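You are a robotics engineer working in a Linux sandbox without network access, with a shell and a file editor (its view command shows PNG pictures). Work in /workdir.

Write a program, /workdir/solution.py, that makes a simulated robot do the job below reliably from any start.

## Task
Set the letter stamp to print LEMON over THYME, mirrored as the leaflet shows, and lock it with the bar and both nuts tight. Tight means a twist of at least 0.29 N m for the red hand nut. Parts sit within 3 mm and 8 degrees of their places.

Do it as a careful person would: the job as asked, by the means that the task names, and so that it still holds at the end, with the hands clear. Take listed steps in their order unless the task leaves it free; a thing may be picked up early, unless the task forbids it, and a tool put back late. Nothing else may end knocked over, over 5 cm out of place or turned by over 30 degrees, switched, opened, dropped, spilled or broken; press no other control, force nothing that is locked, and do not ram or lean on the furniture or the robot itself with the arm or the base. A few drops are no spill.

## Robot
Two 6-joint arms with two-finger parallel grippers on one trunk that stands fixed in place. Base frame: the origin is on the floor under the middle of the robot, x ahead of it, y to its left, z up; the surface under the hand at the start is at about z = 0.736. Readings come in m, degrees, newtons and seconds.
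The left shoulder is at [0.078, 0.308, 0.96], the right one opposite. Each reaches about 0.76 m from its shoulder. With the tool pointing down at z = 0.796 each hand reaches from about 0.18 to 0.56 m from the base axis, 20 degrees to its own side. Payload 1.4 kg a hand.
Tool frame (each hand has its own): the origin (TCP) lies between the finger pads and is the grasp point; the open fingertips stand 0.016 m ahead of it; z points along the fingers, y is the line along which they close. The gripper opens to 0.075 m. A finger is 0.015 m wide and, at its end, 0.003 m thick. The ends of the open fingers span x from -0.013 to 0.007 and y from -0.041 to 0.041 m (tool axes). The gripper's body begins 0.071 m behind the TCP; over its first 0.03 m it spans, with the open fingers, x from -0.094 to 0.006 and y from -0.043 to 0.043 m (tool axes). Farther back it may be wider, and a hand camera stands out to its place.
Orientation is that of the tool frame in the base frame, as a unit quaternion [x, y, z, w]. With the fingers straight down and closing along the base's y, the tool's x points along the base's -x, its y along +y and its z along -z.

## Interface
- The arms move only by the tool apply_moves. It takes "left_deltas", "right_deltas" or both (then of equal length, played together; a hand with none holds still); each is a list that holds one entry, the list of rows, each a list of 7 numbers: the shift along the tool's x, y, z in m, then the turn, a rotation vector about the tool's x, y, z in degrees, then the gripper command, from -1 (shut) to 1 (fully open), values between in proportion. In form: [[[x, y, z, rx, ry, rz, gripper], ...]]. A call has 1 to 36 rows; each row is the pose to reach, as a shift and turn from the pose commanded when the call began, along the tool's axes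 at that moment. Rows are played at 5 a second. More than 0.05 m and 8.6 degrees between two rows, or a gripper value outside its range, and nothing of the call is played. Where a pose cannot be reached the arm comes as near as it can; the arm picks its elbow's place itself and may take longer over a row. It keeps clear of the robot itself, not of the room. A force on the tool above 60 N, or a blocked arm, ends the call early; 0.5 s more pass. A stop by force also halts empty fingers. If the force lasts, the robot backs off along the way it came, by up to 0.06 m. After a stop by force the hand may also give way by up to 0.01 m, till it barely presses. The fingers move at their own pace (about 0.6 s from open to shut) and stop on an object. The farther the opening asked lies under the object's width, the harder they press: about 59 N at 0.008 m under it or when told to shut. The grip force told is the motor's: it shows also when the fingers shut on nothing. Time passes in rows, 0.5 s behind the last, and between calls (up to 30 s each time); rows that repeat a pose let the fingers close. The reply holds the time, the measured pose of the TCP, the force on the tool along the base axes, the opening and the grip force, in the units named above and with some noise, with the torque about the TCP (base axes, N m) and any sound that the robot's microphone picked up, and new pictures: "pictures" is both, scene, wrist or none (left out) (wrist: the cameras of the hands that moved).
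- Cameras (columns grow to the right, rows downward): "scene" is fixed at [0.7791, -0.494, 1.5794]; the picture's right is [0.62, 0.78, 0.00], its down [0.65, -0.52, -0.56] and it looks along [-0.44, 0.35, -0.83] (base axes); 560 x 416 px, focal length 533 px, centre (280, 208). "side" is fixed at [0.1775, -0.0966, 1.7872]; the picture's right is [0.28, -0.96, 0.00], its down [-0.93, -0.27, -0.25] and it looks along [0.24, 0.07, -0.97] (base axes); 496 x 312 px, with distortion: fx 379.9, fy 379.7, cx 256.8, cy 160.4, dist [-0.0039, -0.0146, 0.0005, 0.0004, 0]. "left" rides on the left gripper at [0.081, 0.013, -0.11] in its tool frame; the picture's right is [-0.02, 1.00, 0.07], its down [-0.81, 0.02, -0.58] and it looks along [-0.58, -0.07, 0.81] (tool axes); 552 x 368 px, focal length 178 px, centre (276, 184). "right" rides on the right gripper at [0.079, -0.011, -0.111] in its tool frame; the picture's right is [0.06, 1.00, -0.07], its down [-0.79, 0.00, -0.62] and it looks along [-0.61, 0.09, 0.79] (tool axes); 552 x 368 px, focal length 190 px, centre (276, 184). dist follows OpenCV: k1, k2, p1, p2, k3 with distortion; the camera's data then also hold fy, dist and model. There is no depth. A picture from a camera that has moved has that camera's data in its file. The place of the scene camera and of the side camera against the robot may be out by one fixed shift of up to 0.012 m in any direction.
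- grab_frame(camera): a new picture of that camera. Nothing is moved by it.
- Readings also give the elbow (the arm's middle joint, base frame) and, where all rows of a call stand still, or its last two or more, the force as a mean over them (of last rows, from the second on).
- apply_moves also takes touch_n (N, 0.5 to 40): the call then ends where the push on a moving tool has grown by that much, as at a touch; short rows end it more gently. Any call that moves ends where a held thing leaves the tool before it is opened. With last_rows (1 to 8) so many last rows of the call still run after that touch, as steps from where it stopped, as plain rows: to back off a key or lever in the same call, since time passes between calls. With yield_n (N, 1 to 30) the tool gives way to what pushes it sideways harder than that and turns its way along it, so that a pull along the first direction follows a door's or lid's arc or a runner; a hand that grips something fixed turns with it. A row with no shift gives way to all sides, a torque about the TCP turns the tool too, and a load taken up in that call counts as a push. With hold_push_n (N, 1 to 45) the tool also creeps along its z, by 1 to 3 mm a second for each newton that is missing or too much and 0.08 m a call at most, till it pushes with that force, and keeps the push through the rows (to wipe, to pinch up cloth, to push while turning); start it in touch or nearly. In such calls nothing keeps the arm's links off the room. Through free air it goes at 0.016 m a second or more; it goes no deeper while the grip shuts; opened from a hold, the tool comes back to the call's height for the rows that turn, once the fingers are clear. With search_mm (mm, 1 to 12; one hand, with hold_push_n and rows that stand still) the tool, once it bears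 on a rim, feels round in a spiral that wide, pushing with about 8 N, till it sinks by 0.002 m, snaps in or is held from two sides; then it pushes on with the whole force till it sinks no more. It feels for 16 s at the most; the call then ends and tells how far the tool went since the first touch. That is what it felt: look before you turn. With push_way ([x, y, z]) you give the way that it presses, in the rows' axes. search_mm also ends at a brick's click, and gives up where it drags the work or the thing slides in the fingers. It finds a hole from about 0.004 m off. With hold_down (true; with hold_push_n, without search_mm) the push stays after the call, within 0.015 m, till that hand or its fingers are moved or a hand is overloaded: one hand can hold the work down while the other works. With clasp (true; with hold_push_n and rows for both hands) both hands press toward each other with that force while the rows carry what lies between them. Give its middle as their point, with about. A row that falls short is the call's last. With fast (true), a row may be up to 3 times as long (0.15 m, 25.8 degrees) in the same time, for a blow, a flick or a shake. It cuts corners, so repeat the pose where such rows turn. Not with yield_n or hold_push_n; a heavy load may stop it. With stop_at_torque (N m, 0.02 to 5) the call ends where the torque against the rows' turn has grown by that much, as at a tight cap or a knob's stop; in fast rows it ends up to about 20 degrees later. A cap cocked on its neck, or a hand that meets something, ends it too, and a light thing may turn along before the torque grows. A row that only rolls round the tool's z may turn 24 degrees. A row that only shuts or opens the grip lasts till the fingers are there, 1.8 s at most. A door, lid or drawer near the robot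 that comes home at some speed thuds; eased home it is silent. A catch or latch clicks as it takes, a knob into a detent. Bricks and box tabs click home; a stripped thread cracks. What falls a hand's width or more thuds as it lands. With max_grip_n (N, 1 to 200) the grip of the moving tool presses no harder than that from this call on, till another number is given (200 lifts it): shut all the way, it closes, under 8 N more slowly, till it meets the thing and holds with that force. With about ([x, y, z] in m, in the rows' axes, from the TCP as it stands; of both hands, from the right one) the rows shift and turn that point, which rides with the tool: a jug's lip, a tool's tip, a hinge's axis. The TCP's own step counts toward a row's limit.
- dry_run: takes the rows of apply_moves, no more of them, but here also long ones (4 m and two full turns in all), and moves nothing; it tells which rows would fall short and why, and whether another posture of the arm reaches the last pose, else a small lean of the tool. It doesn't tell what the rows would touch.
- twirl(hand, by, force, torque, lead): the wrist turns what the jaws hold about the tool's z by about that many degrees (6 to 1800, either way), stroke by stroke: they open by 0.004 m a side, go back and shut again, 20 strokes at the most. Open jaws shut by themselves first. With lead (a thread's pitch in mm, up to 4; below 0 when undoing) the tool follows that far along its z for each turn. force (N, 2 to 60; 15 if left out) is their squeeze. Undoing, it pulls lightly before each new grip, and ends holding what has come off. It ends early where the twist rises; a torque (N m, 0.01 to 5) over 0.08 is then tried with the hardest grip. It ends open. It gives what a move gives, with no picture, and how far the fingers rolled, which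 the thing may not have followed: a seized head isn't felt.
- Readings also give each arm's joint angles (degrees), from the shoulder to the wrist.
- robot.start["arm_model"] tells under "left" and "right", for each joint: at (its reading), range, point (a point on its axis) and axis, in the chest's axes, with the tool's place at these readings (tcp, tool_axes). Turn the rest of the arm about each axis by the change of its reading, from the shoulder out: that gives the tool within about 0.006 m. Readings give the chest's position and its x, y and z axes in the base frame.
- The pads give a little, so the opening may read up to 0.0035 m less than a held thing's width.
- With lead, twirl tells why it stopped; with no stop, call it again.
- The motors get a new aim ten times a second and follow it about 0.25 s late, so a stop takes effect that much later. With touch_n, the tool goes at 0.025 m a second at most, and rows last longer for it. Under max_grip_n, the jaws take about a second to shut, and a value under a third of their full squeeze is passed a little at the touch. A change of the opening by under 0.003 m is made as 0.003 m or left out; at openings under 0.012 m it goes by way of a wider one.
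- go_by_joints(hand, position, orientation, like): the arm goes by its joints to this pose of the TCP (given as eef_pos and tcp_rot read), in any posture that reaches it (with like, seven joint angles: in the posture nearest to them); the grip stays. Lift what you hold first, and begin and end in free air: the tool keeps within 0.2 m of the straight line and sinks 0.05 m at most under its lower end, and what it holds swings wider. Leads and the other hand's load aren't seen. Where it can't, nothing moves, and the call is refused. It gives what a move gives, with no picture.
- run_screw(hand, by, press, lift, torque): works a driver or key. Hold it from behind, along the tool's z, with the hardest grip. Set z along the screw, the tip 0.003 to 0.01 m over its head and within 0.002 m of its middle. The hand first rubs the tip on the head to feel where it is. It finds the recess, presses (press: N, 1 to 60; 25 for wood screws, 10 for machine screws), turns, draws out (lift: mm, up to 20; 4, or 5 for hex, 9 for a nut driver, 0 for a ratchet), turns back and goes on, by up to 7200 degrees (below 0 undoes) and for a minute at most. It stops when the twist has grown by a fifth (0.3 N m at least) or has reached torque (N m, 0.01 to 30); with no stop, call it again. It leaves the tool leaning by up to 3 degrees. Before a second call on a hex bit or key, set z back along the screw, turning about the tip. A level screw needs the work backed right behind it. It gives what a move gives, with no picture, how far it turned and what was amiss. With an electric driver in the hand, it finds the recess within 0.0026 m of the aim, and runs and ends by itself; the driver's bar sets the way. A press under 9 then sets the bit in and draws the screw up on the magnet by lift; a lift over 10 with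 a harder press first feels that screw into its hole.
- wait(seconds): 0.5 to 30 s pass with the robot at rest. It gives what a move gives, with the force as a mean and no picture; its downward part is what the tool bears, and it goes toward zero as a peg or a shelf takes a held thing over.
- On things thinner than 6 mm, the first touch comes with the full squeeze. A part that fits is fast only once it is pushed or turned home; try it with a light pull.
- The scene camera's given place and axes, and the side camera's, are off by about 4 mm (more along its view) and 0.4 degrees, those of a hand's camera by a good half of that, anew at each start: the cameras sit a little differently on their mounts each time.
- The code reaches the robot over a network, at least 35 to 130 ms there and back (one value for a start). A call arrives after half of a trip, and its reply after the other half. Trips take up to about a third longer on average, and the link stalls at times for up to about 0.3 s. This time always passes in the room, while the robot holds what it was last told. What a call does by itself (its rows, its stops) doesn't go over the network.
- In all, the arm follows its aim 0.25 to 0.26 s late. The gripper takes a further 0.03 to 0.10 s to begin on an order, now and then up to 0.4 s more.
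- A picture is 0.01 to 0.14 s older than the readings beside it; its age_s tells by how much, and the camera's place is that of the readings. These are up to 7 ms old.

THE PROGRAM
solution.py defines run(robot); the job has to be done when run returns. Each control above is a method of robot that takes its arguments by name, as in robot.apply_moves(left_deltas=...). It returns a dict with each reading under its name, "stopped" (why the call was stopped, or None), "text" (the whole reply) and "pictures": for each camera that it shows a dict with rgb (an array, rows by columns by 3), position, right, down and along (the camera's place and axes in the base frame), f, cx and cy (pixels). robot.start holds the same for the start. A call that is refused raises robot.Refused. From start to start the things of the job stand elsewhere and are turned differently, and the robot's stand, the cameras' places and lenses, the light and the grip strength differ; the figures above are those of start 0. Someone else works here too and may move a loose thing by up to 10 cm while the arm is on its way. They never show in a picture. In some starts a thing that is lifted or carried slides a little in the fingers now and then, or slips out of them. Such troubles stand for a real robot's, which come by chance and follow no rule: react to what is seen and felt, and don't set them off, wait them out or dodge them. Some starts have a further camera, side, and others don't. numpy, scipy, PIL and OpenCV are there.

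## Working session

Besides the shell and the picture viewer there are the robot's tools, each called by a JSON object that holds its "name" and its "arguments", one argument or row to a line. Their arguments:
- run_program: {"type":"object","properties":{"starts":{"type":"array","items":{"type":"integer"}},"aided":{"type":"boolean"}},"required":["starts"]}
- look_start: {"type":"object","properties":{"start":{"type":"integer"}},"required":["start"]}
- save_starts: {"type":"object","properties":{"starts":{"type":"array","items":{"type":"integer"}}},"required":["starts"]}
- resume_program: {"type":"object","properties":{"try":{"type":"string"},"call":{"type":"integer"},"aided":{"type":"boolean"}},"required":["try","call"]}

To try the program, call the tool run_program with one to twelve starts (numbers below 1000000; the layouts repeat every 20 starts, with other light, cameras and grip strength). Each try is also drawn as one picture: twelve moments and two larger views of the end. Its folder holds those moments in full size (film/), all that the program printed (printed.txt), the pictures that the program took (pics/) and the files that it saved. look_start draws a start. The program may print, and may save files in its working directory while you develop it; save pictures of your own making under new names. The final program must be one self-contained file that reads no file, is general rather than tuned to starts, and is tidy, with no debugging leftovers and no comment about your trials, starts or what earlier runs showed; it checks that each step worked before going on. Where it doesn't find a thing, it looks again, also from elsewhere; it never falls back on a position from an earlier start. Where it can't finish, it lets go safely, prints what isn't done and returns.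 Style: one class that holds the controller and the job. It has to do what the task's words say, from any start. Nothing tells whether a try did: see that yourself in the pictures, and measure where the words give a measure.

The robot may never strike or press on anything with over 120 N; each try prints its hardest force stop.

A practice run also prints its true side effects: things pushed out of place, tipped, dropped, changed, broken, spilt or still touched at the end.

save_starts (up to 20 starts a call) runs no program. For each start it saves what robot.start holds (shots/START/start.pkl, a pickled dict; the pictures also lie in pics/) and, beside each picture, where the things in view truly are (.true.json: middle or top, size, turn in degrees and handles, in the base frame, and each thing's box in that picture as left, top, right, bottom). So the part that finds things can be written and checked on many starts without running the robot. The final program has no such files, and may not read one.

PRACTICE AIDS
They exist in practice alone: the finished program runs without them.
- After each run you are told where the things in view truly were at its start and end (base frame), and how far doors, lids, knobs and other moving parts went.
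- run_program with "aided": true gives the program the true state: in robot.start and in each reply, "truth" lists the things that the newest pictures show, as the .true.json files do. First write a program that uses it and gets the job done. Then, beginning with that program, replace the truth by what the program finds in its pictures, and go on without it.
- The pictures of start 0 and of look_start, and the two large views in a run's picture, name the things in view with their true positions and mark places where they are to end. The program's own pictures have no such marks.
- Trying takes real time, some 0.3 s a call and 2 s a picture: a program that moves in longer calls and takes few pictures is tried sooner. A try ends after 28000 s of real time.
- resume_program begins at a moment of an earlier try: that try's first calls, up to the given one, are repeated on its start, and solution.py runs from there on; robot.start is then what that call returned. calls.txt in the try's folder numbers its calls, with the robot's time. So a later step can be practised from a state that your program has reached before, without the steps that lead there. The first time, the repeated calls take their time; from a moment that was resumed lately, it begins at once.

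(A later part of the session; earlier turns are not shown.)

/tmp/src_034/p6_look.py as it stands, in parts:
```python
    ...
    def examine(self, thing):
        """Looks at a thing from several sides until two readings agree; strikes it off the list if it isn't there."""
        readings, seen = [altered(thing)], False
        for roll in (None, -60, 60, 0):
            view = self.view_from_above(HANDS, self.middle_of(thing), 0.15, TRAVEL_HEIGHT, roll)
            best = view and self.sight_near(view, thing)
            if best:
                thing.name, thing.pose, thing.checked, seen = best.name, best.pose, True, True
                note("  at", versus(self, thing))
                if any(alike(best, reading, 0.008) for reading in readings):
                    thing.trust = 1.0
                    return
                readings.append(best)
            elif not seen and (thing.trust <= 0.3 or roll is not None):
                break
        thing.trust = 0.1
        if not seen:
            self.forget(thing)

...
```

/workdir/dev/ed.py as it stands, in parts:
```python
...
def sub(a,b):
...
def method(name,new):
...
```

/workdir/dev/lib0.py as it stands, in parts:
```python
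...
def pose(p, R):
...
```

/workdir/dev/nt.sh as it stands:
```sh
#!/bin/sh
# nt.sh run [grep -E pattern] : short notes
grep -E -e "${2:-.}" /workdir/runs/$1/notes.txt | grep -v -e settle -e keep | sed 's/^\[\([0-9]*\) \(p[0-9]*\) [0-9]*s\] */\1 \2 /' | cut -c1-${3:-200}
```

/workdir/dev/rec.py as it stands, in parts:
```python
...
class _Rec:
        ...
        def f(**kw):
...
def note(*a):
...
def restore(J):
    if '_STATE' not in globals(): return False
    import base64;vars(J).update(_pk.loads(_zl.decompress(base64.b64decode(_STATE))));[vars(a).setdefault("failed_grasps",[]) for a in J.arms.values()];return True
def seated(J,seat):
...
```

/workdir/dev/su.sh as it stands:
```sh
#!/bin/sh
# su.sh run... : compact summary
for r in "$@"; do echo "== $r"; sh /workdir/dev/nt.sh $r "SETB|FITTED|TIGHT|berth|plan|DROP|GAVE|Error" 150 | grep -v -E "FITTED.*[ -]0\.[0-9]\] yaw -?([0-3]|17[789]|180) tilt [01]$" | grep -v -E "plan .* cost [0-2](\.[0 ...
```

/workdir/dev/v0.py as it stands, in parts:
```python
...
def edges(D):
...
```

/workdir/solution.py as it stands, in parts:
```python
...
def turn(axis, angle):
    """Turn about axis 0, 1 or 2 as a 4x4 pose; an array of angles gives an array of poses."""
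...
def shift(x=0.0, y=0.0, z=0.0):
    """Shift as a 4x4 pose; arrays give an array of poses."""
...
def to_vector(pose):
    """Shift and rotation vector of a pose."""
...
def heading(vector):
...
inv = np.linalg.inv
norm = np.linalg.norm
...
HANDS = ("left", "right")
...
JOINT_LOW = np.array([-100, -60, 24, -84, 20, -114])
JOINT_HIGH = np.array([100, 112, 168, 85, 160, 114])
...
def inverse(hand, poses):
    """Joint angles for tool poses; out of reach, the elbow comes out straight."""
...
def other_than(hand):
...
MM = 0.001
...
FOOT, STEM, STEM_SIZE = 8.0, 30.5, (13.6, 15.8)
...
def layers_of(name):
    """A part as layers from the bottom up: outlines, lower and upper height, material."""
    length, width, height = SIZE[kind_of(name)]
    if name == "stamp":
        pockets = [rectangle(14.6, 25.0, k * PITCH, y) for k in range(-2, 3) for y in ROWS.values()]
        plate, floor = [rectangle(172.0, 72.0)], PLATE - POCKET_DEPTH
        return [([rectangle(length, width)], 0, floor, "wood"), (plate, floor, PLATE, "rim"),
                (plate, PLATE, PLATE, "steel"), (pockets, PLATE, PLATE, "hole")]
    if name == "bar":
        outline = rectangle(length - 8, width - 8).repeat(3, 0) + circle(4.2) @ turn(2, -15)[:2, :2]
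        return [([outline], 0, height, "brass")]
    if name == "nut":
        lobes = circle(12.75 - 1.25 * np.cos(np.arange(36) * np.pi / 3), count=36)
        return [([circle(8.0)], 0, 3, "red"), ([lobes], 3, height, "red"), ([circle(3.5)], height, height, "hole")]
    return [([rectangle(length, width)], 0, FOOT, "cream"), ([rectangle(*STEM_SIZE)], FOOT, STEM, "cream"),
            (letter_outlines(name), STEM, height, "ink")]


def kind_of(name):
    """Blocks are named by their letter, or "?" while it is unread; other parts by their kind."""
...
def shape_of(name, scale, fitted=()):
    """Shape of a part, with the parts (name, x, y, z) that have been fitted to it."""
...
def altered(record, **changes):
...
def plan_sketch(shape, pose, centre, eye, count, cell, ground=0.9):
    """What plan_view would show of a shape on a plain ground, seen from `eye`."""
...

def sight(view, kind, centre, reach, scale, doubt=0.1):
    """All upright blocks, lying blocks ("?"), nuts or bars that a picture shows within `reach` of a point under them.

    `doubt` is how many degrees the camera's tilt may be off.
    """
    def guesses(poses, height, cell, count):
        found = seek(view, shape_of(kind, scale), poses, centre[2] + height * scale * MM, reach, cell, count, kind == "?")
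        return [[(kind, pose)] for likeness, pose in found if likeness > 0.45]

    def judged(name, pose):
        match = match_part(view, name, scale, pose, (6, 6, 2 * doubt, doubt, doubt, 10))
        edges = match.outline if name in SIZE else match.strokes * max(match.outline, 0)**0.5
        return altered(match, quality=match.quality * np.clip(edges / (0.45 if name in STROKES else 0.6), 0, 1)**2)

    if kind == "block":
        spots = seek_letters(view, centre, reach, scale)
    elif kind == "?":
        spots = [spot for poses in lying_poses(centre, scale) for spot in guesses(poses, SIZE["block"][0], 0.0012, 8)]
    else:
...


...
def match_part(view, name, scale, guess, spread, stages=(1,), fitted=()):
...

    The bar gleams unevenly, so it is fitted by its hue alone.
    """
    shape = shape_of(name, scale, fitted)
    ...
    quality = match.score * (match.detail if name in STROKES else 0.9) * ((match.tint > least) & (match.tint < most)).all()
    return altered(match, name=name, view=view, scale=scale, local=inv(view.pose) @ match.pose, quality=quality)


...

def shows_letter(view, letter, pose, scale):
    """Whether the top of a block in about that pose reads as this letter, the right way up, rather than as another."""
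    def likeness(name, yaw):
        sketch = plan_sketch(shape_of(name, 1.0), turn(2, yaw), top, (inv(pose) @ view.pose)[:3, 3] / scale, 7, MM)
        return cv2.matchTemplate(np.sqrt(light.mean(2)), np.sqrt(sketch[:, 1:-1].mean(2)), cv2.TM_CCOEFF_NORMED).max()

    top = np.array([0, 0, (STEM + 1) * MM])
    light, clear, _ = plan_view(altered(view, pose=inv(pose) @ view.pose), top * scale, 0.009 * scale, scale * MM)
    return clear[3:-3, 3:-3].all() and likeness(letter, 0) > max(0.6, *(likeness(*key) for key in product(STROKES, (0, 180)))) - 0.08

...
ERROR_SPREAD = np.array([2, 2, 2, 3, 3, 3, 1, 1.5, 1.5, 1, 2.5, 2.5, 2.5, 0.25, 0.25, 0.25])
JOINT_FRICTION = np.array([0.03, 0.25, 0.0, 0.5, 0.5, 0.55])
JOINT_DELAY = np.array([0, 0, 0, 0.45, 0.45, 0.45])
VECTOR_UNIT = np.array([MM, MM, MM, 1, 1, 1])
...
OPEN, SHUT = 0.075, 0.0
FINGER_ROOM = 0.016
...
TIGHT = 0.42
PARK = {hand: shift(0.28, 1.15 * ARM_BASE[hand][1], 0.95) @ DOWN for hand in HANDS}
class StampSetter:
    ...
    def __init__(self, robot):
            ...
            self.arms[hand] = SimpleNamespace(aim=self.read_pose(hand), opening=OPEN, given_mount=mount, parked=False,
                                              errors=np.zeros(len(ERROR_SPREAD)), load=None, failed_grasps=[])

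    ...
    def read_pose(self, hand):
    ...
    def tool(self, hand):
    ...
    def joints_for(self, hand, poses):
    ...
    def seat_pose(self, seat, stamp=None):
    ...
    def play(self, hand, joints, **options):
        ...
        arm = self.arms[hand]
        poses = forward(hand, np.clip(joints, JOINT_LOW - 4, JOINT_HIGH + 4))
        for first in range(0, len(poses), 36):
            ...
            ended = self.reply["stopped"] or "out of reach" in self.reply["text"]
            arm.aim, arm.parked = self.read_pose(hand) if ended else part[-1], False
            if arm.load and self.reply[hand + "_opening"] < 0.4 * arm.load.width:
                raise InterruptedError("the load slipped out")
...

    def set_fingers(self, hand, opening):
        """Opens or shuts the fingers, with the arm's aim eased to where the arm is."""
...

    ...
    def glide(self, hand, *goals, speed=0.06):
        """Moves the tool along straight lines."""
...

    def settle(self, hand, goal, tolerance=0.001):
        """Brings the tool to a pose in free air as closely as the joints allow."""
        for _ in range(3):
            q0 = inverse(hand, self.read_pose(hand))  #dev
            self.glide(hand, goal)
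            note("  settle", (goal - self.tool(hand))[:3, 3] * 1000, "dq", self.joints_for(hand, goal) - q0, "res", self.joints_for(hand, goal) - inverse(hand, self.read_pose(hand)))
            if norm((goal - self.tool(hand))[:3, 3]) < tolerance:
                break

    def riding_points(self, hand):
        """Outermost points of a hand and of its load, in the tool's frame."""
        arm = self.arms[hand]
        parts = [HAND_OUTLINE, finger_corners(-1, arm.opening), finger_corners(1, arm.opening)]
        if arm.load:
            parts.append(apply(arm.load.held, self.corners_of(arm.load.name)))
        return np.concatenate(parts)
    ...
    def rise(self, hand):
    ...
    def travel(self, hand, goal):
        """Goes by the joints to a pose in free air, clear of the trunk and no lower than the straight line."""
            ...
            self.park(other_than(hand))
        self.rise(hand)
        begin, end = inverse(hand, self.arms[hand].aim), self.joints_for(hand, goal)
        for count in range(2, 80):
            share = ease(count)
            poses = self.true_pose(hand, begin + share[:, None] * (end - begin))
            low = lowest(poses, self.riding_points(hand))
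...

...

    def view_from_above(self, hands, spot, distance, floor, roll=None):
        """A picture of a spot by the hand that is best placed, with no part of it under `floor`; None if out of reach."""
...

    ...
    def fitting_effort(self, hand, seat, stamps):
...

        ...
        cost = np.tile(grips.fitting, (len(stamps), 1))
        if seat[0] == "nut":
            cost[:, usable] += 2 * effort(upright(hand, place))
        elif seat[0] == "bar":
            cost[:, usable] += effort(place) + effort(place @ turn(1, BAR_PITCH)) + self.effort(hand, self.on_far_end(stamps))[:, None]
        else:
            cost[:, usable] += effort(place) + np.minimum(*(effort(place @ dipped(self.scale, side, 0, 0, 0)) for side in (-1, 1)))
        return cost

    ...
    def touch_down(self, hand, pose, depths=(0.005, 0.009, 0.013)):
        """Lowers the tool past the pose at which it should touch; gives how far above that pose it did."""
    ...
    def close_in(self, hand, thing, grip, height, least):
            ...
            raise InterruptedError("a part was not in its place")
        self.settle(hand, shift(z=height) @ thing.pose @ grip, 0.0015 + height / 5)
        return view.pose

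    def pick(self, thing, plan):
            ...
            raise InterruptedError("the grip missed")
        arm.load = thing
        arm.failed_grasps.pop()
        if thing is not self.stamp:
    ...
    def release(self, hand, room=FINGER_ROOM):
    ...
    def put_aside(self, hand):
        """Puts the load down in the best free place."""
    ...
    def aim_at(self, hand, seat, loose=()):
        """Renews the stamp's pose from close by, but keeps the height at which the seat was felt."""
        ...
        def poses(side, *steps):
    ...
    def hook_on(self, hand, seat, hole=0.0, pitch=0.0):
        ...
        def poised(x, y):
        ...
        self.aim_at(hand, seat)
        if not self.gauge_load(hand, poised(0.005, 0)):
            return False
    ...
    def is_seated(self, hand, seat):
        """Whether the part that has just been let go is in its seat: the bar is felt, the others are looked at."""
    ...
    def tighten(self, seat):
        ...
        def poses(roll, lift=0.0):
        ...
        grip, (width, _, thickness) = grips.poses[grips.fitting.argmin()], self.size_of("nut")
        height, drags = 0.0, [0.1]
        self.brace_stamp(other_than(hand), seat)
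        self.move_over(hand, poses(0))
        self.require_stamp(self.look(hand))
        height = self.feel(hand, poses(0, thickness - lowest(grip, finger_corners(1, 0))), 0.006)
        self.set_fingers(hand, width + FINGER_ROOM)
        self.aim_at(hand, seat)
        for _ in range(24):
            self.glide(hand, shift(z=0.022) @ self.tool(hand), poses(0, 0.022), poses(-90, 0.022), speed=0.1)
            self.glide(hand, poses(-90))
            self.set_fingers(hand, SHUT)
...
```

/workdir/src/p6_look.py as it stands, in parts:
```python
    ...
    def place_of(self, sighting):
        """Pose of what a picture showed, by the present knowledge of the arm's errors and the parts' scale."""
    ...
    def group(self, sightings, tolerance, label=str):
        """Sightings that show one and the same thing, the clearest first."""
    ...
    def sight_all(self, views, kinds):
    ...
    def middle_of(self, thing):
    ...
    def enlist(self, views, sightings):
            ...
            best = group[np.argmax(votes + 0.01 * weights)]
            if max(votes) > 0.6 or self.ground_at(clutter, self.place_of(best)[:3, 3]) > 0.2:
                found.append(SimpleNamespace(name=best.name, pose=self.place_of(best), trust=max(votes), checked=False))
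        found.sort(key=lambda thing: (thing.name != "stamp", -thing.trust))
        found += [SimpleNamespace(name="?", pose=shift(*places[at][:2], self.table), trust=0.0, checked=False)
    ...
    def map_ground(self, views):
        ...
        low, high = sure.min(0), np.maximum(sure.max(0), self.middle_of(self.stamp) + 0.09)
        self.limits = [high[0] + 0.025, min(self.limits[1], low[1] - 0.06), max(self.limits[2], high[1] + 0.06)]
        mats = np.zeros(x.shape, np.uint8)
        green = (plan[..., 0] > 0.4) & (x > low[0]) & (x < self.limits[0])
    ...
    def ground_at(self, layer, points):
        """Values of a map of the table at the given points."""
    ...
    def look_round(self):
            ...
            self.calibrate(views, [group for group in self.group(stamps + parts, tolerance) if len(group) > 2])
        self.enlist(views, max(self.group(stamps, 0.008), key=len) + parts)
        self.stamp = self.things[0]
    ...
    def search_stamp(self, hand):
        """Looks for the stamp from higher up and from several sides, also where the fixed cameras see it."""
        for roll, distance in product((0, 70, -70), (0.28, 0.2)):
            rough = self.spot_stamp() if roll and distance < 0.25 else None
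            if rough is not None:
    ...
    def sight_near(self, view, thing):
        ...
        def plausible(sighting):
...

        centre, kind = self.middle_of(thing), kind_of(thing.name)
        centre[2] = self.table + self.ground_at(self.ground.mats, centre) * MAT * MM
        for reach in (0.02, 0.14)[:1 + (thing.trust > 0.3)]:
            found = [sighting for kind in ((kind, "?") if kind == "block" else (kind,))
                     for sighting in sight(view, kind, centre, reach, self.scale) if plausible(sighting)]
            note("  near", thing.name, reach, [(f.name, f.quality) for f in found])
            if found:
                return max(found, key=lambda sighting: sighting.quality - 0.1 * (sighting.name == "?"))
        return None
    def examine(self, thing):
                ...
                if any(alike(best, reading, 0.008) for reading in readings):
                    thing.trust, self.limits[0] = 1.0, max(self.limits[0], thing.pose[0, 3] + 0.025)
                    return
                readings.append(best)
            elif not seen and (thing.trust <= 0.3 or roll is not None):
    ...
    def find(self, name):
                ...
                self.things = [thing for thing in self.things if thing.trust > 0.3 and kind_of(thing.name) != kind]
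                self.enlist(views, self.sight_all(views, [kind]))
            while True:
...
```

```bash
cd /workdir && python3 - <<'E'
exec(open('dev/ed.py').read())
# stamp quality by edges
sub("""    The bar gleams unevenly, so it is fitted by its hue alone.
""","""    The bar gleams unevenly, so it is fitted by its hue alone; in the hand's shadow, the stamp is judged by its edges.
""")
sub("""    return altered(match, name=name, view=view,""","""    if name == "stamp":
        quality = max(quality, 0.7 * min(match.outline, match.strokes) * (match.seen > 0.4))
    return altered(match, name=name, view=view,""")
sub("""        for roll, distance in product((0, 70, -70), (0.28, 0.2)):
""","""        self.arms[other_than(hand)].parked = False
        for roll, distance in product((0, 70, -70), (0.28, 0.2)):
""")
# aim and trim
sub("""errors=np.zeros(len(ERROR_SPREAD)), load=None, failed_grasps=[])""","""errors=np.zeros(len(ERROR_SPREAD)), trim=np.zeros(6), adrift=False,
                                              load=None, failed_grasps=[])""")
sub("np.clip(joints, JOINT_LOW - 4, JOINT_HIGH + 4))","np.clip(joints + arm.trim, JOINT_LOW - 4, JOINT_HIGH + 4))")
sub("""            arm.aim, arm.parked = self.read_pose(hand) if ended else part[-1], False
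""","""            arm.aim, arm.adrift, arm.parked = self.read_pose(hand) if ended else part[-1], arm.adrift or ended, False
""")
sub("""    def set_fingers(self, hand, opening):""","""    def restate_aim(self, hand):
        \"\"\"After a stop it is only roughly known where the arm aims; this makes it exact again.\"\"\"
        arm = self.arms[hand]
        with suppress(self.robot.Refused):
            self.reply = self.robot.go_by_joints(
                hand=hand, position=arm.aim[:3, 3].tolist(), like=list(self.reply[hand + "_joint angles"]),
                orientation=Rotation.from_matrix(arm.aim[:3, :3]).as_quat().tolist())
            arm.adrift = self.reply["stopped"]
        note("  restated", arm.adrift, to_vector(inv(arm.aim) @ self.read_pose(hand)) / VECTOR_UNIT)

    def set_fingers(self, hand, opening):""")
method('settle','''
    def settle(self, hand, goal, tolerance=0.001):
        """Brings the tool to a pose in free air, learning how far its joints rest off their aims; gives the miss."""
        arm = self.arms[hand]
        for _ in range(3):
            q0 = inverse(hand, self.read_pose(hand))  #dev
            self.glide(hand, goal)
            short = self.joints_for(hand, goal) - inverse(hand, self.read_pose(hand))
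            note("  settle", (goal - self.tool(hand))[:3, 3] * 1000, "dq", self.joints_for(hand, goal) - q0, "res", short, "trim", arm.trim)
            arm.trim = np.clip(arm.trim + TRIM_GAIN * short.clip(-0.7, 0.7), -2 * TRIM_GAIN, 2 * TRIM_GAIN)
            miss = norm((goal - self.tool(hand))[:3, 3])
            if miss < tolerance:
                break
        return miss
''')
sub("JOINT_FRICTION = np.array([0.03, 0.25, 0.0, 0.5, 0.5, 0.55])\n","JOINT_FRICTION = np.array([0.05, 0.3, 0.08, 0.48, 0.48, 0.55])\nTRIM_GAIN = np.array([0.15, 0.3, 0.5, 0.2, 0.1, 0.1])\n")
sub("""        self.rise(hand)
        begin, end = inverse(hand, self.arms[hand].aim), self.joints_for(hand, goal)
""","""        self.rise(hand)
        if self.arms[hand].adrift:
            self.restate_aim(hand)
        begin, end = inverse(hand, self.arms[hand].aim), self.joints_for(hand, goal)
""")
sub("""        self.settle(hand, shift(z=height) @ thing.pose @ grip, 0.0015 + height / 5)
""","""        if self.settle(hand, shift(z=height) @ thing.pose @ grip, 0.0015 + height / 5) > 0.008 + height / 5:
            raise InterruptedError("the hand was hindered")
""")
sub("poised(0.005, 0)","poised(0.005 + hole / 16, 0)")
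# limits
sub("""                    thing.trust, self.limits[0] = 1.0, max(self.limits[0], thing.pose[0, 3] + 0.025)
                    return
""","""                    thing.trust = 1.0
                    self.widen_limits(self.middle_of(thing))
                    return
""")
sub("""        self.limits = [high[0] + 0.025, min(self.limits[1], low[1] - 0.06), max(self.limits[2], high[1] + 0.06)]
""","""        self.limits[0] = high[0]
        self.widen_limits(low, high)
""")
sub("""    def view_from_above(self,""","""    def widen_limits(self, *places):
        for x, y, _ in places:
            far, right, left = self.limits
            self.limits = max(far, x + 0.025), min(right, y - 0.08), max(left, y + 0.08)

    def view_from_above(self,""")
sub("""np.inf)
        tiles = """,""" + (spots[:, 1:2] / 0.45)**6, np.inf)
        tiles = """)
sub("/ 0.02)**2,  + (spots","/ 0.02)**2 + (spots")
sub("        arm.load = thing\n        arm.failed_grasps.pop()","        arm.load, thing.trust = thing, 1.0\n        arm.failed_grasps.pop()")
# lying blocks in surveys
sub("""            if max(votes) > 0.6 or self.ground_at(clutter, self.place_of(best)[:3, 3]) > 0.2:
                found.append(SimpleNamespace(name=best.name, pose=self.place_of(best), trust=max(votes), checked=False))
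""","""            trust = min(max(votes), 0.3) if best.name == "?" else max(votes)
            if trust > (0.2 if best.name == "?" else 0.6) or self.ground_at(clutter, self.place_of(best)[:3, 3]) > 0.2:
                found.append(SimpleNamespace(name=best.name, pose=self.place_of(best), trust=trust, checked=False))
""")
sub("max(self.group(stamps, 0.008), key=len) + parts)","max(self.group(stamps, 0.008), key=len) + parts + self.sight_all(views, [\"?\"]))")
sub("self.sight_all(views, [kind]))","self.sight_all(views, guises_of(kind)))")
sub("""[sighting for kind in ((kind, "?") if kind == "block" else (kind,))
                     for sighting in sight(view, kind, centre, reach, self.scale) if plausible(sighting)]""","""[sighting for guise in guises_of(kind_of(thing.name))
                     for sighting in sight(view, guise, centre, reach, self.scale) if plausible(sighting)]""")
sub("        centre, kind = self.middle_of(thing), kind_of(thing.name)\n","        centre = self.middle_of(thing)\n")
sub('sighting.quality - 0.1 * (sighting.name == "?")','sighting.quality - 0.3 * (sighting.name == "?")')
sub("""def sight(view, kind,""",'''def guises_of(kind):
    return (kind, "?") if kind == "block" else (kind,)


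def sight(view, kind,''')
# nut check
sub("""                if seat[0] == "nut":
                    found = sight(view, "nut", self.seat_pose(seat)[:3, 3] + [0, 0, 0.005], 0.01, self.scale, 1.0)
                    note("  nut seen", [(f.quality, (f.pose - self.seat_pose(seat))[:3, 3] * 1000) for f in found])
                    return True
                if shows_letter(view, seat[0], self.seat_pose(seat), self.scale):
                    return True
""","""                if shows_part(view, seat[0], self.seat_pose(seat), self.scale):
                    return True
""")
sub('''def shows_letter(view, letter, pose, scale):
    """Whether the top of a block in about that pose reads as this letter, the right way up, rather than as another."""
    def likeness(name, yaw):
        sketch = plan_sketch(shape_of(name, 1.0),''','''def shows_part(view, name, pose, scale):
    """Whether a nut lies a little above that pose, or a block there reads as this letter, the right way up."""
    def likeness(letter, yaw):
        sketch = plan_sketch(shape_of(letter, 1.0),''')
sub("""    top = np.array([0, 0, (STEM + 1) * MM])
    light, clear, _""","""    if name == "nut":
        found = sight(view, name, pose[:3, 3] + [0, 0, 0.005], 0.01, scale, 1.0)
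        return any(norm((sighting.pose - pose)[:2, 3]) < 0.007 for sighting in found)
    top = np.array([0, 0, (STEM + 1) * MM])
    light, clear, _""")
sub("likeness(letter, 0) > max","likeness(name, 0) > max")
# tighten
sub("""        self.set_fingers(hand, width + FINGER_ROOM)
        self.aim_at(hand, seat)
        for _ in range(24):
            self.glide(hand, shift(z=0.022) @ self.tool(hand), poses(0, 0.022), poses(-90, 0.022), speed=0.1)
""","""        self.glide(hand, poses(0, 0.022))
        self.set_fingers(hand, width + FINGER_ROOM)
        self.aim_at(hand, seat)
        for _ in range(24):
            self.glide(hand, poses(0, 0.022), poses(-90, 0.022), speed=0.1)
""")
sub("""            self.set_fingers(hand, width + FINGER_ROOM)
            if twist >= TIGHT:
""","""            self.set_fingers(hand, width + 0.007)
            self.glide(hand, shift(z=0.022) @ self.tool(hand), speed=0.1)
            self.arms[hand].opening = width + FINGER_ROOM
            if twist >= TIGHT:
""")
sub("""        height, drags = 0.0, [0.1]
""","""        height, drags = 0.0, [0.1]
        if not self.is_seated(hand, seat):
            self.fitted = self.fitted[:-1]
            raise InterruptedError("the nut has come off")
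""")
method('recover','''
    def free(self, hand):
        """Empties and raises a hand."""
        arm, opening = self.arms[hand], self.reply[hand + "_opening"]
        load = arm.load
        if load and opening < 0.4 * load.width:
            arm.load, load.checked, pose = None, False, self.tool(hand) @ load.held
            load.pose = shift(*pose[:2, 3], self.table) @ turn(2, heading(pose[:, 0]))
            note("DROPPED", load.name)
        elif load and load is self.stamp:
            self.touch_down(hand, shift(z=self.table - (self.tool(hand) @ load.held)[2, 3]) @ self.tool(hand))
            self.release(hand)
        elif load:
            self.put_aside(hand)
        elif arm.opening == SHUT and opening > 0.003:
            self.set_fingers(hand, opening + 0.008)
        self.rise(hand)

    def recover(self):
        """Frees both hands; where one is hindered, the other makes way for the next try."""
        for hand in HANDS:
            try:
                self.free(hand)
            except InterruptedError:
                self.travel(other_than(hand), PARK[other_than(hand)])
                raise
''')
E
sed -i 's/vars(a).setdefault("failed_grasps",\[\])/[vars(a).setdefault(k,v) for k,v in (("trim",np.zeros(6)),("adrift",False))]/' dev/rec.py
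grep -n "fitted = self.fitted + loose" src/p6_look.py; sh dev/mk.sh; python3 -c "import ast;ast.parse(open('/workdir/solution.py').read())"; cat dev/rs.py
```

```text
202:        fitted = self.fitted + loose
2094 solution.py
# rs.py run call [extra files]: builds solution.py with the state kept at that call
import sys,pickle,zlib,base64,os
d=f'/workdir/runs/{sys.argv[1]}';F=open(d+'/states.pkl','rb');S=[]
try:
    while 1:S.append(pickle.load(F))
except EOFError:pass
off=int(open(d+'/calls.txt').read().strip().split('\n')[-1].split()[0])-len(pickle.load(open(d+'/log.pkl','rb')))+1
c,s=[(c,s) for c,s in S if c<=int(sys.argv[2])][-1];print('state',c,'RESUME CALL',c+off)
open('/tmp/state.py','w').write('\n_STATE='+repr(base64.b64encode(zlib.compress(pickle.dumps(s))))+'\n')
os.system('sh /workdir/dev/mk.sh /tmp/state.py '+' '.join(sys.argv[3:]))
```

{"name": "run_program", "arguments": {
  "starts": [14,16,17,18,19,5],
  "aided": true
}}

```text
start 14: the program ran to its end; ended at 133 s after 85 calls; force stops 0; side effects: none; picture: runs/040_start14/film.png
truly, at the start (base frame, m): letter stamp block middle [0.549, -0.13, 0.759], turned -162.0 degrees; letter l block middle [0.657, 0.257, 0.742], turned 34.0 degrees; letter e block middle [0.397, -0.046, 0.751], turned -103.0 degrees; letter m block middle [0.332, -0.021, 0.751], turned 55.0 degrees; letter o block middle [0.503, 0.027, 0.751], turned -62.0 degrees; letter n block middle [0.361, -0.255, 0.751], turned 147.0 degrees; letter t block middle [0.444, 0.191, 0.751], turned 85.0 degrees; letter h block middle [0.37, 0.148, 0.751], turned 18.0 degrees; letter y block middle [0.428, 0.001, 0.751], turned 90.0 degrees; letter m block middle [0.381, -0.349, 0.751], turned 99.0 degrees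; letter e block middle [0.447, -0.268, 0.751], turned 86.0 degrees; brass lock bar middle [0.428, -0.163, 0.739], turned -77.0 degrees; red hand nut middle [0.433, 0.054, 0.742], turned 138.0 degrees; red hand nut middle [0.377, -0.172, 0.742], turned -95.0 degrees; short type mat middle [0.558, -0.346, 0.738], turned -87.0 degrees
truly, at the end (base frame, m): letter stamp block middle [0.549, -0.13, 0.759], turned -162.0 degrees; letter l block middle [0.657, 0.257, 0.742], turned 34.0 degrees; letter e block middle [0.397, -0.046, 0.751], turned -103.0 degrees; letter m block middle [0.332, -0.021, 0.751], turned 55.0 degrees; letter o block middle [0.503, 0.027, 0.751], turned -62.0 degrees; letter n block middle [0.361, -0.255, 0.751], turned 147.0 degrees; letter t block middle [0.444, 0.191, 0.751], turned 85.0 degrees; letter h block middle [0.37, 0.148, 0.751], turned 18.0 degrees; letter y block middle [0.428, 0.001, 0.751], turned 90.0 degrees; letter m block middle [0.381, -0.349, 0.751], turned 99.0 degrees; letter e block middle [0.447, -0.268, 0.751], turned 86.0 degrees; brass lock bar middle [0.428, -0.163, 0.739], turned -77.0 degrees; red hand nut middle [0.433, 0.054, 0.742], turned 138.0 degrees; red hand nut middle [0.377, -0.172, 0.742], turned -95.0 degrees; short type mat middle [0.558, -0.346, 0.738], turned -87.0 degrees; letter a block middle [0.535, 0.146, 0.755], turned -92.0 degrees
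Not done, as the ? is out of reach: L, E, M, O, N, T, H, Y, M, E, bar, nut, nut

start 16: the program ran to its end; ended at 1426 s after 837 calls; force stops 0; side effects: none; picture: runs/040_start16/film.png
truly, at the start (base frame, m): letter stamp block middle [0.461, -0.078, 0.756], turned -1.0 degrees; letter l block middle [0.588, -0.143, 0.748], turned 48.0 degrees; letter e block middle [0.307, -0.372, 0.748], turned 129.0 degrees; letter m block middle [0.596, 0.014, 0.748], turned -140.0 degrees; letter o block middle [0.495, 0.229, 0.752], turned -30.0 degrees; letter n block middle [0.595, 0.086, 0.748], turned -94.0 degrees; letter t block middle [0.307, -0.09, 0.748], turned -149.0 degrees; letter h block middle [0.421, -0.192, 0.748], turned 56.0 degrees; letter y block middle [0.267, -0.288, 0.748], turned -139.0 degrees; letter m block middle [0.653, 0.203, 0.748], turned 13.0 degrees; letter e block middle [0.515, -0.151, 0.748], turned -145.0 degrees; brass lock bar middle [0.337, -0.134, 0.736], turned -88.0 degrees; red hand nut middle [0.364, 0.003, 0.739], turned -83.0 degrees; red hand nut middle [0.413, -0.52, 0.739], turned 171.0 degrees; letter a block middle [0.44, 0.137, 0.752], turned -93.0 degrees; long type mat middle [0.474, 0.164, 0.734], turned -88.0 degrees
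truly, at the end (base frame, m): letter stamp block middle [0.46, -0.079, 0.756], turned -2.0 degrees; letter l block middle [0.493, -0.063, 0.772], turned -2.0 degrees; letter e block middle [0.307, -0.372, 0.748], turned 129.0 degrees; letter m block middle [0.461, -0.062, 0.772], turned -2.0 degrees; letter o block middle [0.495, 0.229, 0.752], turned -30.0 degrees; letter n block middle [0.595, 0.086, 0.748], turned -94.0 degrees; letter t block middle [0.307, -0.09, 0.748], turned -149.0 degrees; letter h block middle [0.421, -0.192, 0.748], turned 56.0 degrees; letter y block middle [0.267, -0.288, 0.748], turned -139.0 degrees; letter m block middle [0.653, 0.203, 0.748], turned 13.0 degrees; letter e block middle [0.477, -0.063, 0.772], turned -2.0 degrees; brass lock bar middle [0.337, -0.134, 0.736], turned -88.0 degrees; red hand nut middle [0.364, 0.003, 0.739], turned -83.0 degrees; red hand nut middle [0.413, -0.52, 0.739], turned 171.0 degrees; short type mat middle [0.461, -0.358, 0.734], turned -93.0 degrees; letter a block middle [0.44, 0.137, 0.752], turned -93.0 degrees
Not done, as there were too many setbacks: O, N, T, H, Y, M, E, bar, nut, nut

start 17: the program ran to its end; ended at 1256 s after 797 calls; force stops 2, the hardest at 60 N; side effects: none; picture: runs/040_start17/film.png
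truly, at the start (base frame, m): letter stamp block middle [0.647, -0.188, 0.775], turned -64.0 degrees; letter l block middle [0.528, -0.13, 0.767], turned -138.0 degrees; letter e block middle [0.435, -0.451, 0.767], turned 17.0 degrees; letter m block middle [0.455, -0.14, 0.767], turned -65.0 degrees; letter o block middle [0.554, -0.165, 0.767], turned -152.0 degrees; letter n block middle [0.524, -0.279, 0.767], turned 160.0 degrees; letter t block middle [0.472, 0.04, 0.767], turned -39.0 degrees; letter h block middle [0.57, 0.057, 0.771], turned 44.0 degrees; letter y block middle [0.556, -0.33, 0.767], turned -69.0 degrees; letter m block middle [0.476, -0.101, 0.767], turned -131.0 degrees; letter e block middle [0.49, -0.03, 0.767], turned -145.0 degrees; brass lock bar middle [0.503, -0.248, 0.754], turned -91.0 degrees; red hand nut middle [0.744, -0.217, 0.756], turned 73.0 degrees; red hand nut middle [0.47, -0.397, 0.756], turned -107.0 degrees; letter a block middle [0.598, 0.027, 0.771], turned -91.0 degrees; short type mat middle [0.627, -0.439, 0.752], turned -92.0 degrees
truly, at the end (base frame, m): letter stamp block middle [0.448, -0.063, 0.775], turned -92.0 degrees; letter l block middle [0.431, -0.028, 0.791], turned 88.0 degrees; letter e block middle [0.465, -0.097, 0.791], turned 88.0 degrees; letter m block middle [0.43, -0.062, 0.791], turned 88.0 degrees; letter o block middle [0.43, -0.079, 0.791], turned -92.0 degrees; letter n block middle [0.429, -0.096, 0.791], turned -92.0 degrees; letter t block middle [0.467, -0.03, 0.791], turned 88.0 degrees; letter h block middle [0.466, -0.046, 0.791], turned 88.0 degrees; letter y block middle [0.466, -0.063, 0.791], turned 88.0 degrees; letter m block middle [0.466, -0.08, 0.791],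 turned 88.0 degrees; letter e block middle [0.431, -0.045, 0.791], turned 88.0 degrees; brass lock bar middle [0.448, -0.063, 0.787], turned -91.0 degrees; red hand nut middle [0.744, -0.217, 0.756], turned 73.0 degrees; red hand nut middle [0.47, -0.397, 0.756], turned -107.0 degrees; short type mat middle [0.627, -0.439, 0.752], turned -92.0 degrees; letter stamp leaflet middle [0.917, -0.219, 0.877], turned -98.0 degrees
Not done, as the nut is out of reach: nut, nut

start 18: the program ran to its end; ended at 597 s after 335 calls; force stops 0; side effects: none; picture: runs/040_start18/film.png
truly, at the start (base frame, m): letter stamp block middle [0.496, -0.051, 0.756], turned -79.0 degrees; letter l block middle [0.488, 0.337, 0.748], turned 114.0 degrees; letter e block middle [0.393, -0.044, 0.748], turned -168.0 degrees; letter m block middle [0.317, 0.118, 0.748], turned -37.0 degrees; letter o block middle [0.337, -0.044, 0.748], turned -84.0 degrees; letter n block middle [0.594, -0.228, 0.748], turned -139.0 degrees; letter t block middle [0.393, -0.095, 0.748], turned 94.0 degrees; letter h block middle [0.469, -0.179, 0.748], turned -17.0 degrees; letter y block middle [0.641, -0.282, 0.748], turned -165.0 degrees; letter m block middle [0.593, 0.122, 0.748], turned -173.0 degrees; letter e block middle [0.386, 0.01, 0.748], turned -93.0 degrees; brass lock bar middle [0.341, -0.161, 0.736], turned -84.0 degrees; red hand nut middle [0.586, -0.056, 0.739], turned 63.0 degrees; red hand nut middle [0.317, -0.327, 0.739], turned 83.0 degrees; letter a block middle [0.439, 0.147, 0.752], turned -91.0 degrees; long type mat middle [0.472, 0.175, 0.735], turned -85.0 degrees
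truly, at the end (base frame, m): letter stamp block middle [0.504, -0.041, 0.756], turned -83.0 degrees; letter l block middle [0.484, -0.013, 0.771], turned 97.0 degrees; letter e block middle [0.486, -0.028, 0.771], turned 97.0 degrees; letter m block middle [0.488, -0.043, 0.771], turned 97.0 degrees; letter o block middle [0.49, -0.058, 0.771], turned 97.0 degrees; letter n block middle [0.494, -0.09, 0.778], turned -83.0 degrees; letter t block middle [0.393, -0.095, 0.748], turned 94.0 degrees; letter h block middle [0.469, -0.179, 0.748], turned -17.0 degrees; letter y block middle [0.641, -0.282, 0.748], turned -165.0 degrees; letter m block middle [0.593, 0.122, 0.748], turned -173.0 degrees; letter e block middle [0.386, 0.01, 0.748], turned -93.0 degrees; brass lock bar middle [0.341, -0.161, 0.736], turned -84.0 degrees; red hand nut middle [0.586, -0.056, 0.739], turned 63.0 degrees; red hand nut middle [0.317, -0.327, 0.739], turned 83.0 degrees; short type mat middle [0.51, -0.298, 0.735], turned -85.0 degrees; letter a block middle [0.439, 0.147, 0.752], turned -91.0 degrees
Not done, as the ? is out of reach: N, T, H, Y, M, E, bar, nut, nut

start 19: the program ran to its end; ended at 659 s after 379 calls; force stops 0; side effects: none; picture: runs/040_start19/film.png
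truly, at the start (base frame, m): letter stamp block middle [0.42, -0.045, 0.758], turned -110.0 degrees; letter l block middle [0.244, 0.255, 0.75], turned -135.0 degrees; letter e block middle [0.582, 0.084, 0.75], turned 8.0 degrees; letter m block middle [0.548, -0.177, 0.754], turned -18.0 degrees; letter o block middle [0.505, 0.141, 0.754], turned 177.0 degrees; letter n block middle [0.321, 0.064, 0.75], turned 33.0 degrees; letter t block middle [0.617, 0.181, 0.75], turned 86.0 degrees; letter h block middle [0.422, -0.187, 0.754], turned 19.0 degrees; letter y block middle [0.369, 0.136, 0.754], turned 31.0 degrees; letter m block middle [0.319, -0.257, 0.75], turned -167.0 degrees; letter e block middle [0.549, -0.046, 0.75], turned -46.0 degrees; brass lock bar middle [0.294, -0.075, 0.738], turned -97.0 degrees; red hand nut middle [0.514, 0.386, 0.74], turned -161.0 degrees; red hand nut middle [0.484, -0.41, 0.74], turned 134.0 degrees; letter a block middle [0.401, 0.18, 0.754], turned -87.0 degrees; short type mat middle [0.488, -0.261, 0.736], turned -88.0 degrees
truly, at the end (base frame, m): letter stamp block middle [0.42, -0.045, 0.758], turned -110.0 degrees; letter l block middle [0.244, 0.255, 0.75], turned -135.0 degrees; letter e block middle [0.582, 0.084, 0.75], turned 8.0 degrees; letter m block middle [0.548, -0.177, 0.754], turned -18.0 degrees; letter o block middle [0.505, 0.141, 0.754], turned 177.0 degrees; letter n block middle [0.321, 0.064, 0.75], turned 33.0 degrees; letter t block middle [0.617, 0.181, 0.75], turned 86.0 degrees; letter h block middle [0.422, -0.187, 0.754], turned 19.0 degrees; letter y block middle [0.369, 0.136, 0.754], turned 31.0 degrees; letter m block middle [0.319, -0.257, 0.75], turned -167.0 degrees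; letter e block middle [0.549, -0.046, 0.75], turned -46.0 degrees; brass lock bar middle [0.294, -0.075, 0.738], turned -97.0 degrees; red hand nut middle [0.514, 0.386, 0.74], turned -161.0 degrees; red hand nut middle [0.484, -0.41, 0.74], turned 134.0 degrees; letter a block middle [0.401, 0.18, 0.754], turned -87.0 degrees; letter r block middle [0.463, 0.24, 0.754], turned -80.0 degrees
Not done, as no L was found: L, E, M, O, N, T, H, Y, M, E, bar, nut, nut

start 5: the program ran to its end; ended at 7655 s after 6675 calls; force stops 0; side effects: none; picture: runs/040_start5/film.png
truly, at the start (base frame, m): letter stamp block middle [0.414, -0.191, 0.764], turned 89.0 degrees; letter l block middle [0.527, -0.134, 0.756], turned -162.0 degrees; letter e block middle [0.201, -0.368, 0.756], turned -143.0 degrees; letter m block middle [0.506, -0.101, 0.756], turned -60.0 degrees; letter o block middle [0.255, 0.115, 0.756], turned -141.0 degrees; letter n block middle [0.26, -0.388, 0.756], turned 112.0 degrees; letter t block middle [0.551, -0.231, 0.756], turned 54.0 degrees; letter h block middle [0.486, -0.522, 0.756], turned 80.0 degrees; letter y block middle [0.432, -0.073, 0.756], turned -111.0 degrees; letter m block middle [0.346, -0.098, 0.756], turned 30.0 degrees; letter e block middle [0.541, 0.044, 0.756], turned -102.0 degrees; brass lock bar middle [0.243, -0.255, 0.744], turned -94.0 degrees; red hand nut middle [0.535, 0.195, 0.746], turned -109.0 degrees; red hand nut middle [0.316, -0.208, 0.746], turned 46.0 degrees; letter a block middle [0.377, 0.044, 0.76], turned -95.0 degrees; long type mat middle [0.412, 0.069, 0.742], turned -90.0 degrees
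truly, at the end (base frame, m): letter stamp block middle [0.349, -0.148, 0.764], turned 113.0 degrees; letter l block middle [0.378, -0.172, 0.78], turned -67.0 degrees; letter e block middle [0.32, -0.124, 0.78], turned -67.0 degrees; letter m block middle [0.365, -0.141, 0.78], turned -66.0 degrees; letter o block middle [0.358, -0.125, 0.78], turned -67.0 degrees; letter n block middle [0.352, -0.111, 0.78], turned -67.0 degrees; letter t block middle [0.346, -0.185, 0.78], turned -67.0 degrees; letter h block middle [0.34, -0.17, 0.78], turned -67.0 degrees; letter y block middle [0.333, -0.155, 0.78], turned -65.0 degrees; letter m block middle [0.326, -0.139, 0.78], turned -66.0 degrees; letter e block middle [0.372, -0.156, 0.78], turned -67.0 degrees; brass lock bar middle [0.349, -0.148, 0.776], turned 114.0 degrees; red hand nut middle [0.294, 0.009, 0.746], turned 150.0 degrees; red hand nut middle [0.378, -0.214, 0.793], turned 69.0 degrees; short type mat middle [0.412, -0.406, 0.742], turned -90.0 degrees; letter r block middle [0.447, 0.094, 0.76], turned -88.0 degrees
Not done, as there were too many setbacks: nut, nut
```

```bash
cd /workdir; sh dev/su.sh 040_start16 040_start17 040_start18 | cut -c1-110; sh dev/su.sh 040_start5 | cut -c1-110 | head -50; sh dev/nt.sh 040_start19 "things|front|calib" 400
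```

```text
== 040_start16
65 p34 berth 13.44 work [17.4] [0.45 -0.08] -1.23 from [0.45 -0.08] -1.23 None 0 []
107 p45 plan E right 4.99 take 0.49 grip 26 tilt 20 [0.34 0.07]
166 p59 plan M left 5.21 take 0.56 grip 31 tilt 30 [0.3 0.05]
529 p204 plan ? right 11.05 take 5.92 grip 23 tilt 50 [0.52 -0.23]
543 p207 SETBACK the grip missed
547 p208 plan ? right 12.44 take 2.6 grip 19 tilt 10 [0.33 0.07]
561 p211 SETBACK the grip missed
573 p215 plan ? right 12.57 take 7.44 grip 61 tilt 50 [0.52 -0.23]
587 p218 SETBACK the grip missed
591 p219 plan ? right 13.77 take 8.65 grip 61 tilt 50 [0.52 -0.23]
604 p222 SETBACK the grip missed
608 p223 plan ? right 14.79 take 4.95 grip 19 tilt 10 [0.33 0.07]
611 p224 SETBACK a part was not in its place
614 p225 plan ? left 15.88 take 6.05 grip 75 tilt 10 [0.33 0.08]
626 p228 SETBACK the grip missed
629 p229 plan ? left 13.99 take 4.15 grip 75 tilt 10 [0.33 0.07]
641 p232 SETBACK the grip missed
644 p233 plan ? left 13.71 take 3.88 grip 75 tilt 10 [0.33 0.07]
657 p236 SETBACK the grip missed
750 p275 plan ? right 17.28 take 12.15 grip 23 tilt 50 [0.52 -0.23]
763 p278 SETBACK the grip missed
767 p279 plan ? right 17.58 take 7.74 grip 19 tilt 10 [0.33 0.07]
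770 p280 SETBACK a part was not in its place
773 p281 plan ? right 19.74 take 14.62 grip 61 t49 [0.52 -0.23]
788 p284 SETBACK the grip missed
792 p285 plan ? right 20.29 take 15.16 grip 23 tilt 50 [0.52 -0.23]
805 p288 SETBACK the grip missed
809 p289 plan ? left 20.88 take 11.04 grip 75 tilt 10 [0.33 0.08]
821 p292 SETBACK the grip missed
832 p296 plan ? right 21.6 take 11.77 grip 19 tilt 10 [0.33 0.07]
835 p297 SETBACK a part was not in its place
835 p297 GAVE UP there were too many setbacks
== 040_start17
65 p34 berth 25.1 work [12.1] [0.54 -0.2] 80 from [0.65 -0.17] 117.56 right 321 [bar L O N]
67 p35 berth 25.1 work [12.1] [0.54 -0.2] 80 from [0.65 -0.17] 117.56 right 321 [bar L O N]
69 p36 berth 25.1 work [12.1] [0.54 -0.2] 80 from [0.65 -0.17] 117.56 right 321 [bar L O N]
71 p37 berth 25.1 work [12.1] [0.54 -0.2] 80 from [0.65 -0.17] 117.56 right 321 [bar L O N]
73 p38 berth 25.1 work [12.1] [0.54 -0.2] 80 from [0.65 -0.17] 117.56 right 321 [bar L O N]
73 p38 plan bar right 9.3 take 0.03 grip 31 t0 [0.44 -0.27]
97 p44 berth 22.3 work [12.1] [0.54 -0.2] 80 from [0.65 -0.17] 117.56 right 321 [L O N]
97 p44 plan L right 5.56 take 0.3 grip 31 tilt 30 [0.44 -0.05]
121 p50 berth 19.5 work [12.1] [0.54 -0.2] 80 from [0.65 -0.17] 117.56 right 321 [O N]
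121 p50 plan O right 5.68 take 0.12 grip 11 tilt 20 [0.44 0.09]
146 p56 berth 18.7 work [14.1] [0.54 -0.2] 80 from [0.65 -0.17] 117.56 right 321 [N]
146 p56 plan N right 5.75 take 0.12 grip 11 t19 [0.54 -0.05]
169 p62 berth 15.9 work [14.1] [0.54 -0.2] 80 from [0.65 -0.17] 117.56 right 321 []
187 p66 berth 11.43 work [15.4] [0.54 -0.2] 76.94 from [0.54 -0.2] 76.94 None 0 []
218 p74 plan E left 4.72 take 0.12 grip 30 tilt 20 [0.46 -0.01]
275 p88 plan M right 4.6 take 4.25 grip 10 tilt 10 direct
330 p101 plan N right 3.26 take 2.62 grip 11 slack -10 t20 direct
361 p109 plan T right 3.93 take 2.48 grip 46 slack 10 tilt 10 direct
396 p117 plan H left 5.07 take 0.36 grip 68 t19 [0.46 -0.01]
456 p132 plan Y right 11.22 take 6.8 grip 9 slack -10 t0 [0.46 -0.01]
514 p146 plan M right 4.93 take 4.39 grip 47 t0 direct
575 p161 berth 21.07 work [9.9] [0.46 -0.04] 90 from [0.54 -0.21] 73.32 right 136 [bar ?]
577 p162 berth 18.27 work [9.9] [0.46 -0.04] 90 from [0.54 -0.21] 73.32 right 136 [bar]
577 p162 plan bar right 70.16 take 10.14 grip 38 t48 [0.68 -0.15]
601 p168 berth 17.47 work [11.9] [0.46 -0.04] 90 from [0.54 -0.21] 73.32 right 136 []
619 p172 berth 15.91 work [11.9] [0.46 -0.04] 90 from [0.46 -0.04] 89.92 right 135 []
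635 p176 berth 5.36 work [9.4] [0.46 -0.04] 89.79 from [0.46 -0.04] 89.79 None 0 []
635 p176 plan bar right 11.44 take 1.83 grip 24 t44 [0.54 -0.17]
651 p181 SETBACK the place was not free
665 p183 berth 5.36 work [9.4] [0.46 -0.04] 89.79 from [0.46 -0.04] 89.79 None 0 []
665 p183 plan bar right 9.05 take 0.33 grip 35 tilt 31 [0.52 -0.23]
692 p189 berth 3.36 work [7.4] [0.46 -0.04] 89.79 from [0.46 -0.04] 89.79 None 0 []
692 p189 plan bar right 4.42 take 1.38 grip 60 t21 direct
718 p197 SETBACK the stamp was not in its place
729 p199 plan bar right 3.55 take 1.38 grip 60 t21 direct
780 p211 berth 2.51 work [6.5] [0.45 -0.05] 89.6 from [0.45 -0.05] 89.6 None 0 []
782 p212 plan nut right 36.8 take 21.83 grip 38 slack 20 t49 [0.46 0.11]
790 p214 SETBACK the hand was hindered
791 p214 berth 2.51 work [6.5] [0.45 -0.05] 89.6 from [0.45 -0.05] 89.6 None 0 []
791 p214 GAVE UP the nut is out of reach
== 040_start18
65 p34 berth 11.82 work [15.8] [0.49 -0.05] 101.37 from [0.49 -0.05] 101.37 None 0 []
68 p35 plan L left 4.37 take 0 grip 66 t0 [0.3 0.03]
92 p41 berth 9.98 work [14] [0.49 -0.05] 101.37 from [0.49 -0.05] 101.37 None 0 []
262 p84 SETBACK a part was not in its seat
262 p84 DROPPED N
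333 p114 GAVE UP the ? is out of reach
== 040_start5
65 p34 berth 6.89 work [10.9] [0.4 -0.19] -91.52 from [0.4 -0.19] -91.52 None 0 []
67 p35 plan L right 4.15 take 0.03 grip 29 t9 [0.28 -0.13]
91 p41 berth 6.89 work [10.9] [0.4 -0.19] -91.52 from [0.4 -0.19] -91.52 None 0 []
122 p49 plan E left 4.63 take 0.27 grip 31 tilt 30 [0.28 0.01]
283 p87 plan T right 4.78 take 3.29 grip 45 slack 10 tilt 20 direct
381 p112 plan M left 3.18 take 1.32 grip 12 t29 direct
446 p127 berth 6.7 work [4.7] [0.35 -0.16] -60 from [0.4 -0.18] -89.85 right 226 []
540 p152 plan nut right 4.42 take 0.29 grip 9 tilt 20 [0.28 0.01]
611 p173 FITTED [nut 72 0 40] true [0.2, 0.9, 6.3] yaw 137 tilt 0
618 p177 SETBACK the nut has come off
621 p178 plan nut left 4.54 take 0.27 grip 27 tilt 30 [0.28 0.01]
1235 p398 SETBACK a part did not go in
1838 p614 SETBACK a part did not go in
2433 p830 SETBACK a part did not go in
3025 p1046 SETBACK a part did not go in
3611 p1262 SETBACK a part did not go in
4205 p1478 SETBACK a part did not go in
4803 p1694 SETBACK a part did not go in
5396 p1910 SETBACK a part did not go in
6000 p2126 SETBACK a part did not go in
6659 p2342 SETBACK a part did not go in
6659 p2342 GAVE UP there were too many setbacks
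65 p34 calib 19 730.53 97.17
65 p34 calib 94 731.94 96.83
65 p34 calib 93 731.98 96.83
65 p34 front edge 0 0.21 32.16 3.39
65 p34 things stamp:3.91(-3,-1,-10;-0) bar:2.22(-4,-7,-1;-1) N:1.44(-1,-1,-2;-1) nut:1.33(-3,-4,-3;-0) Y:0.92(-1,-1,-8;-0) M:0.86(-1,2,1;-0) H:0.75(-3,-2,-6;-1) E:0.70(1,-4,-9;0) A:0.69(-1,-1,-5;2) M:0.61(-2,-2,-2;-2) E:0.55(1,-2,-7;-2) T:0.51(-3,0,-1;-1) nut:0.50(-2,-1,-0;-1) R:0.32(-0,1,-6;1) L:0.29(-1,2,-5;1) O:0.28(-1,-1,-3;3) ?:0.00(!O 0,-24,-6;3) 36
```

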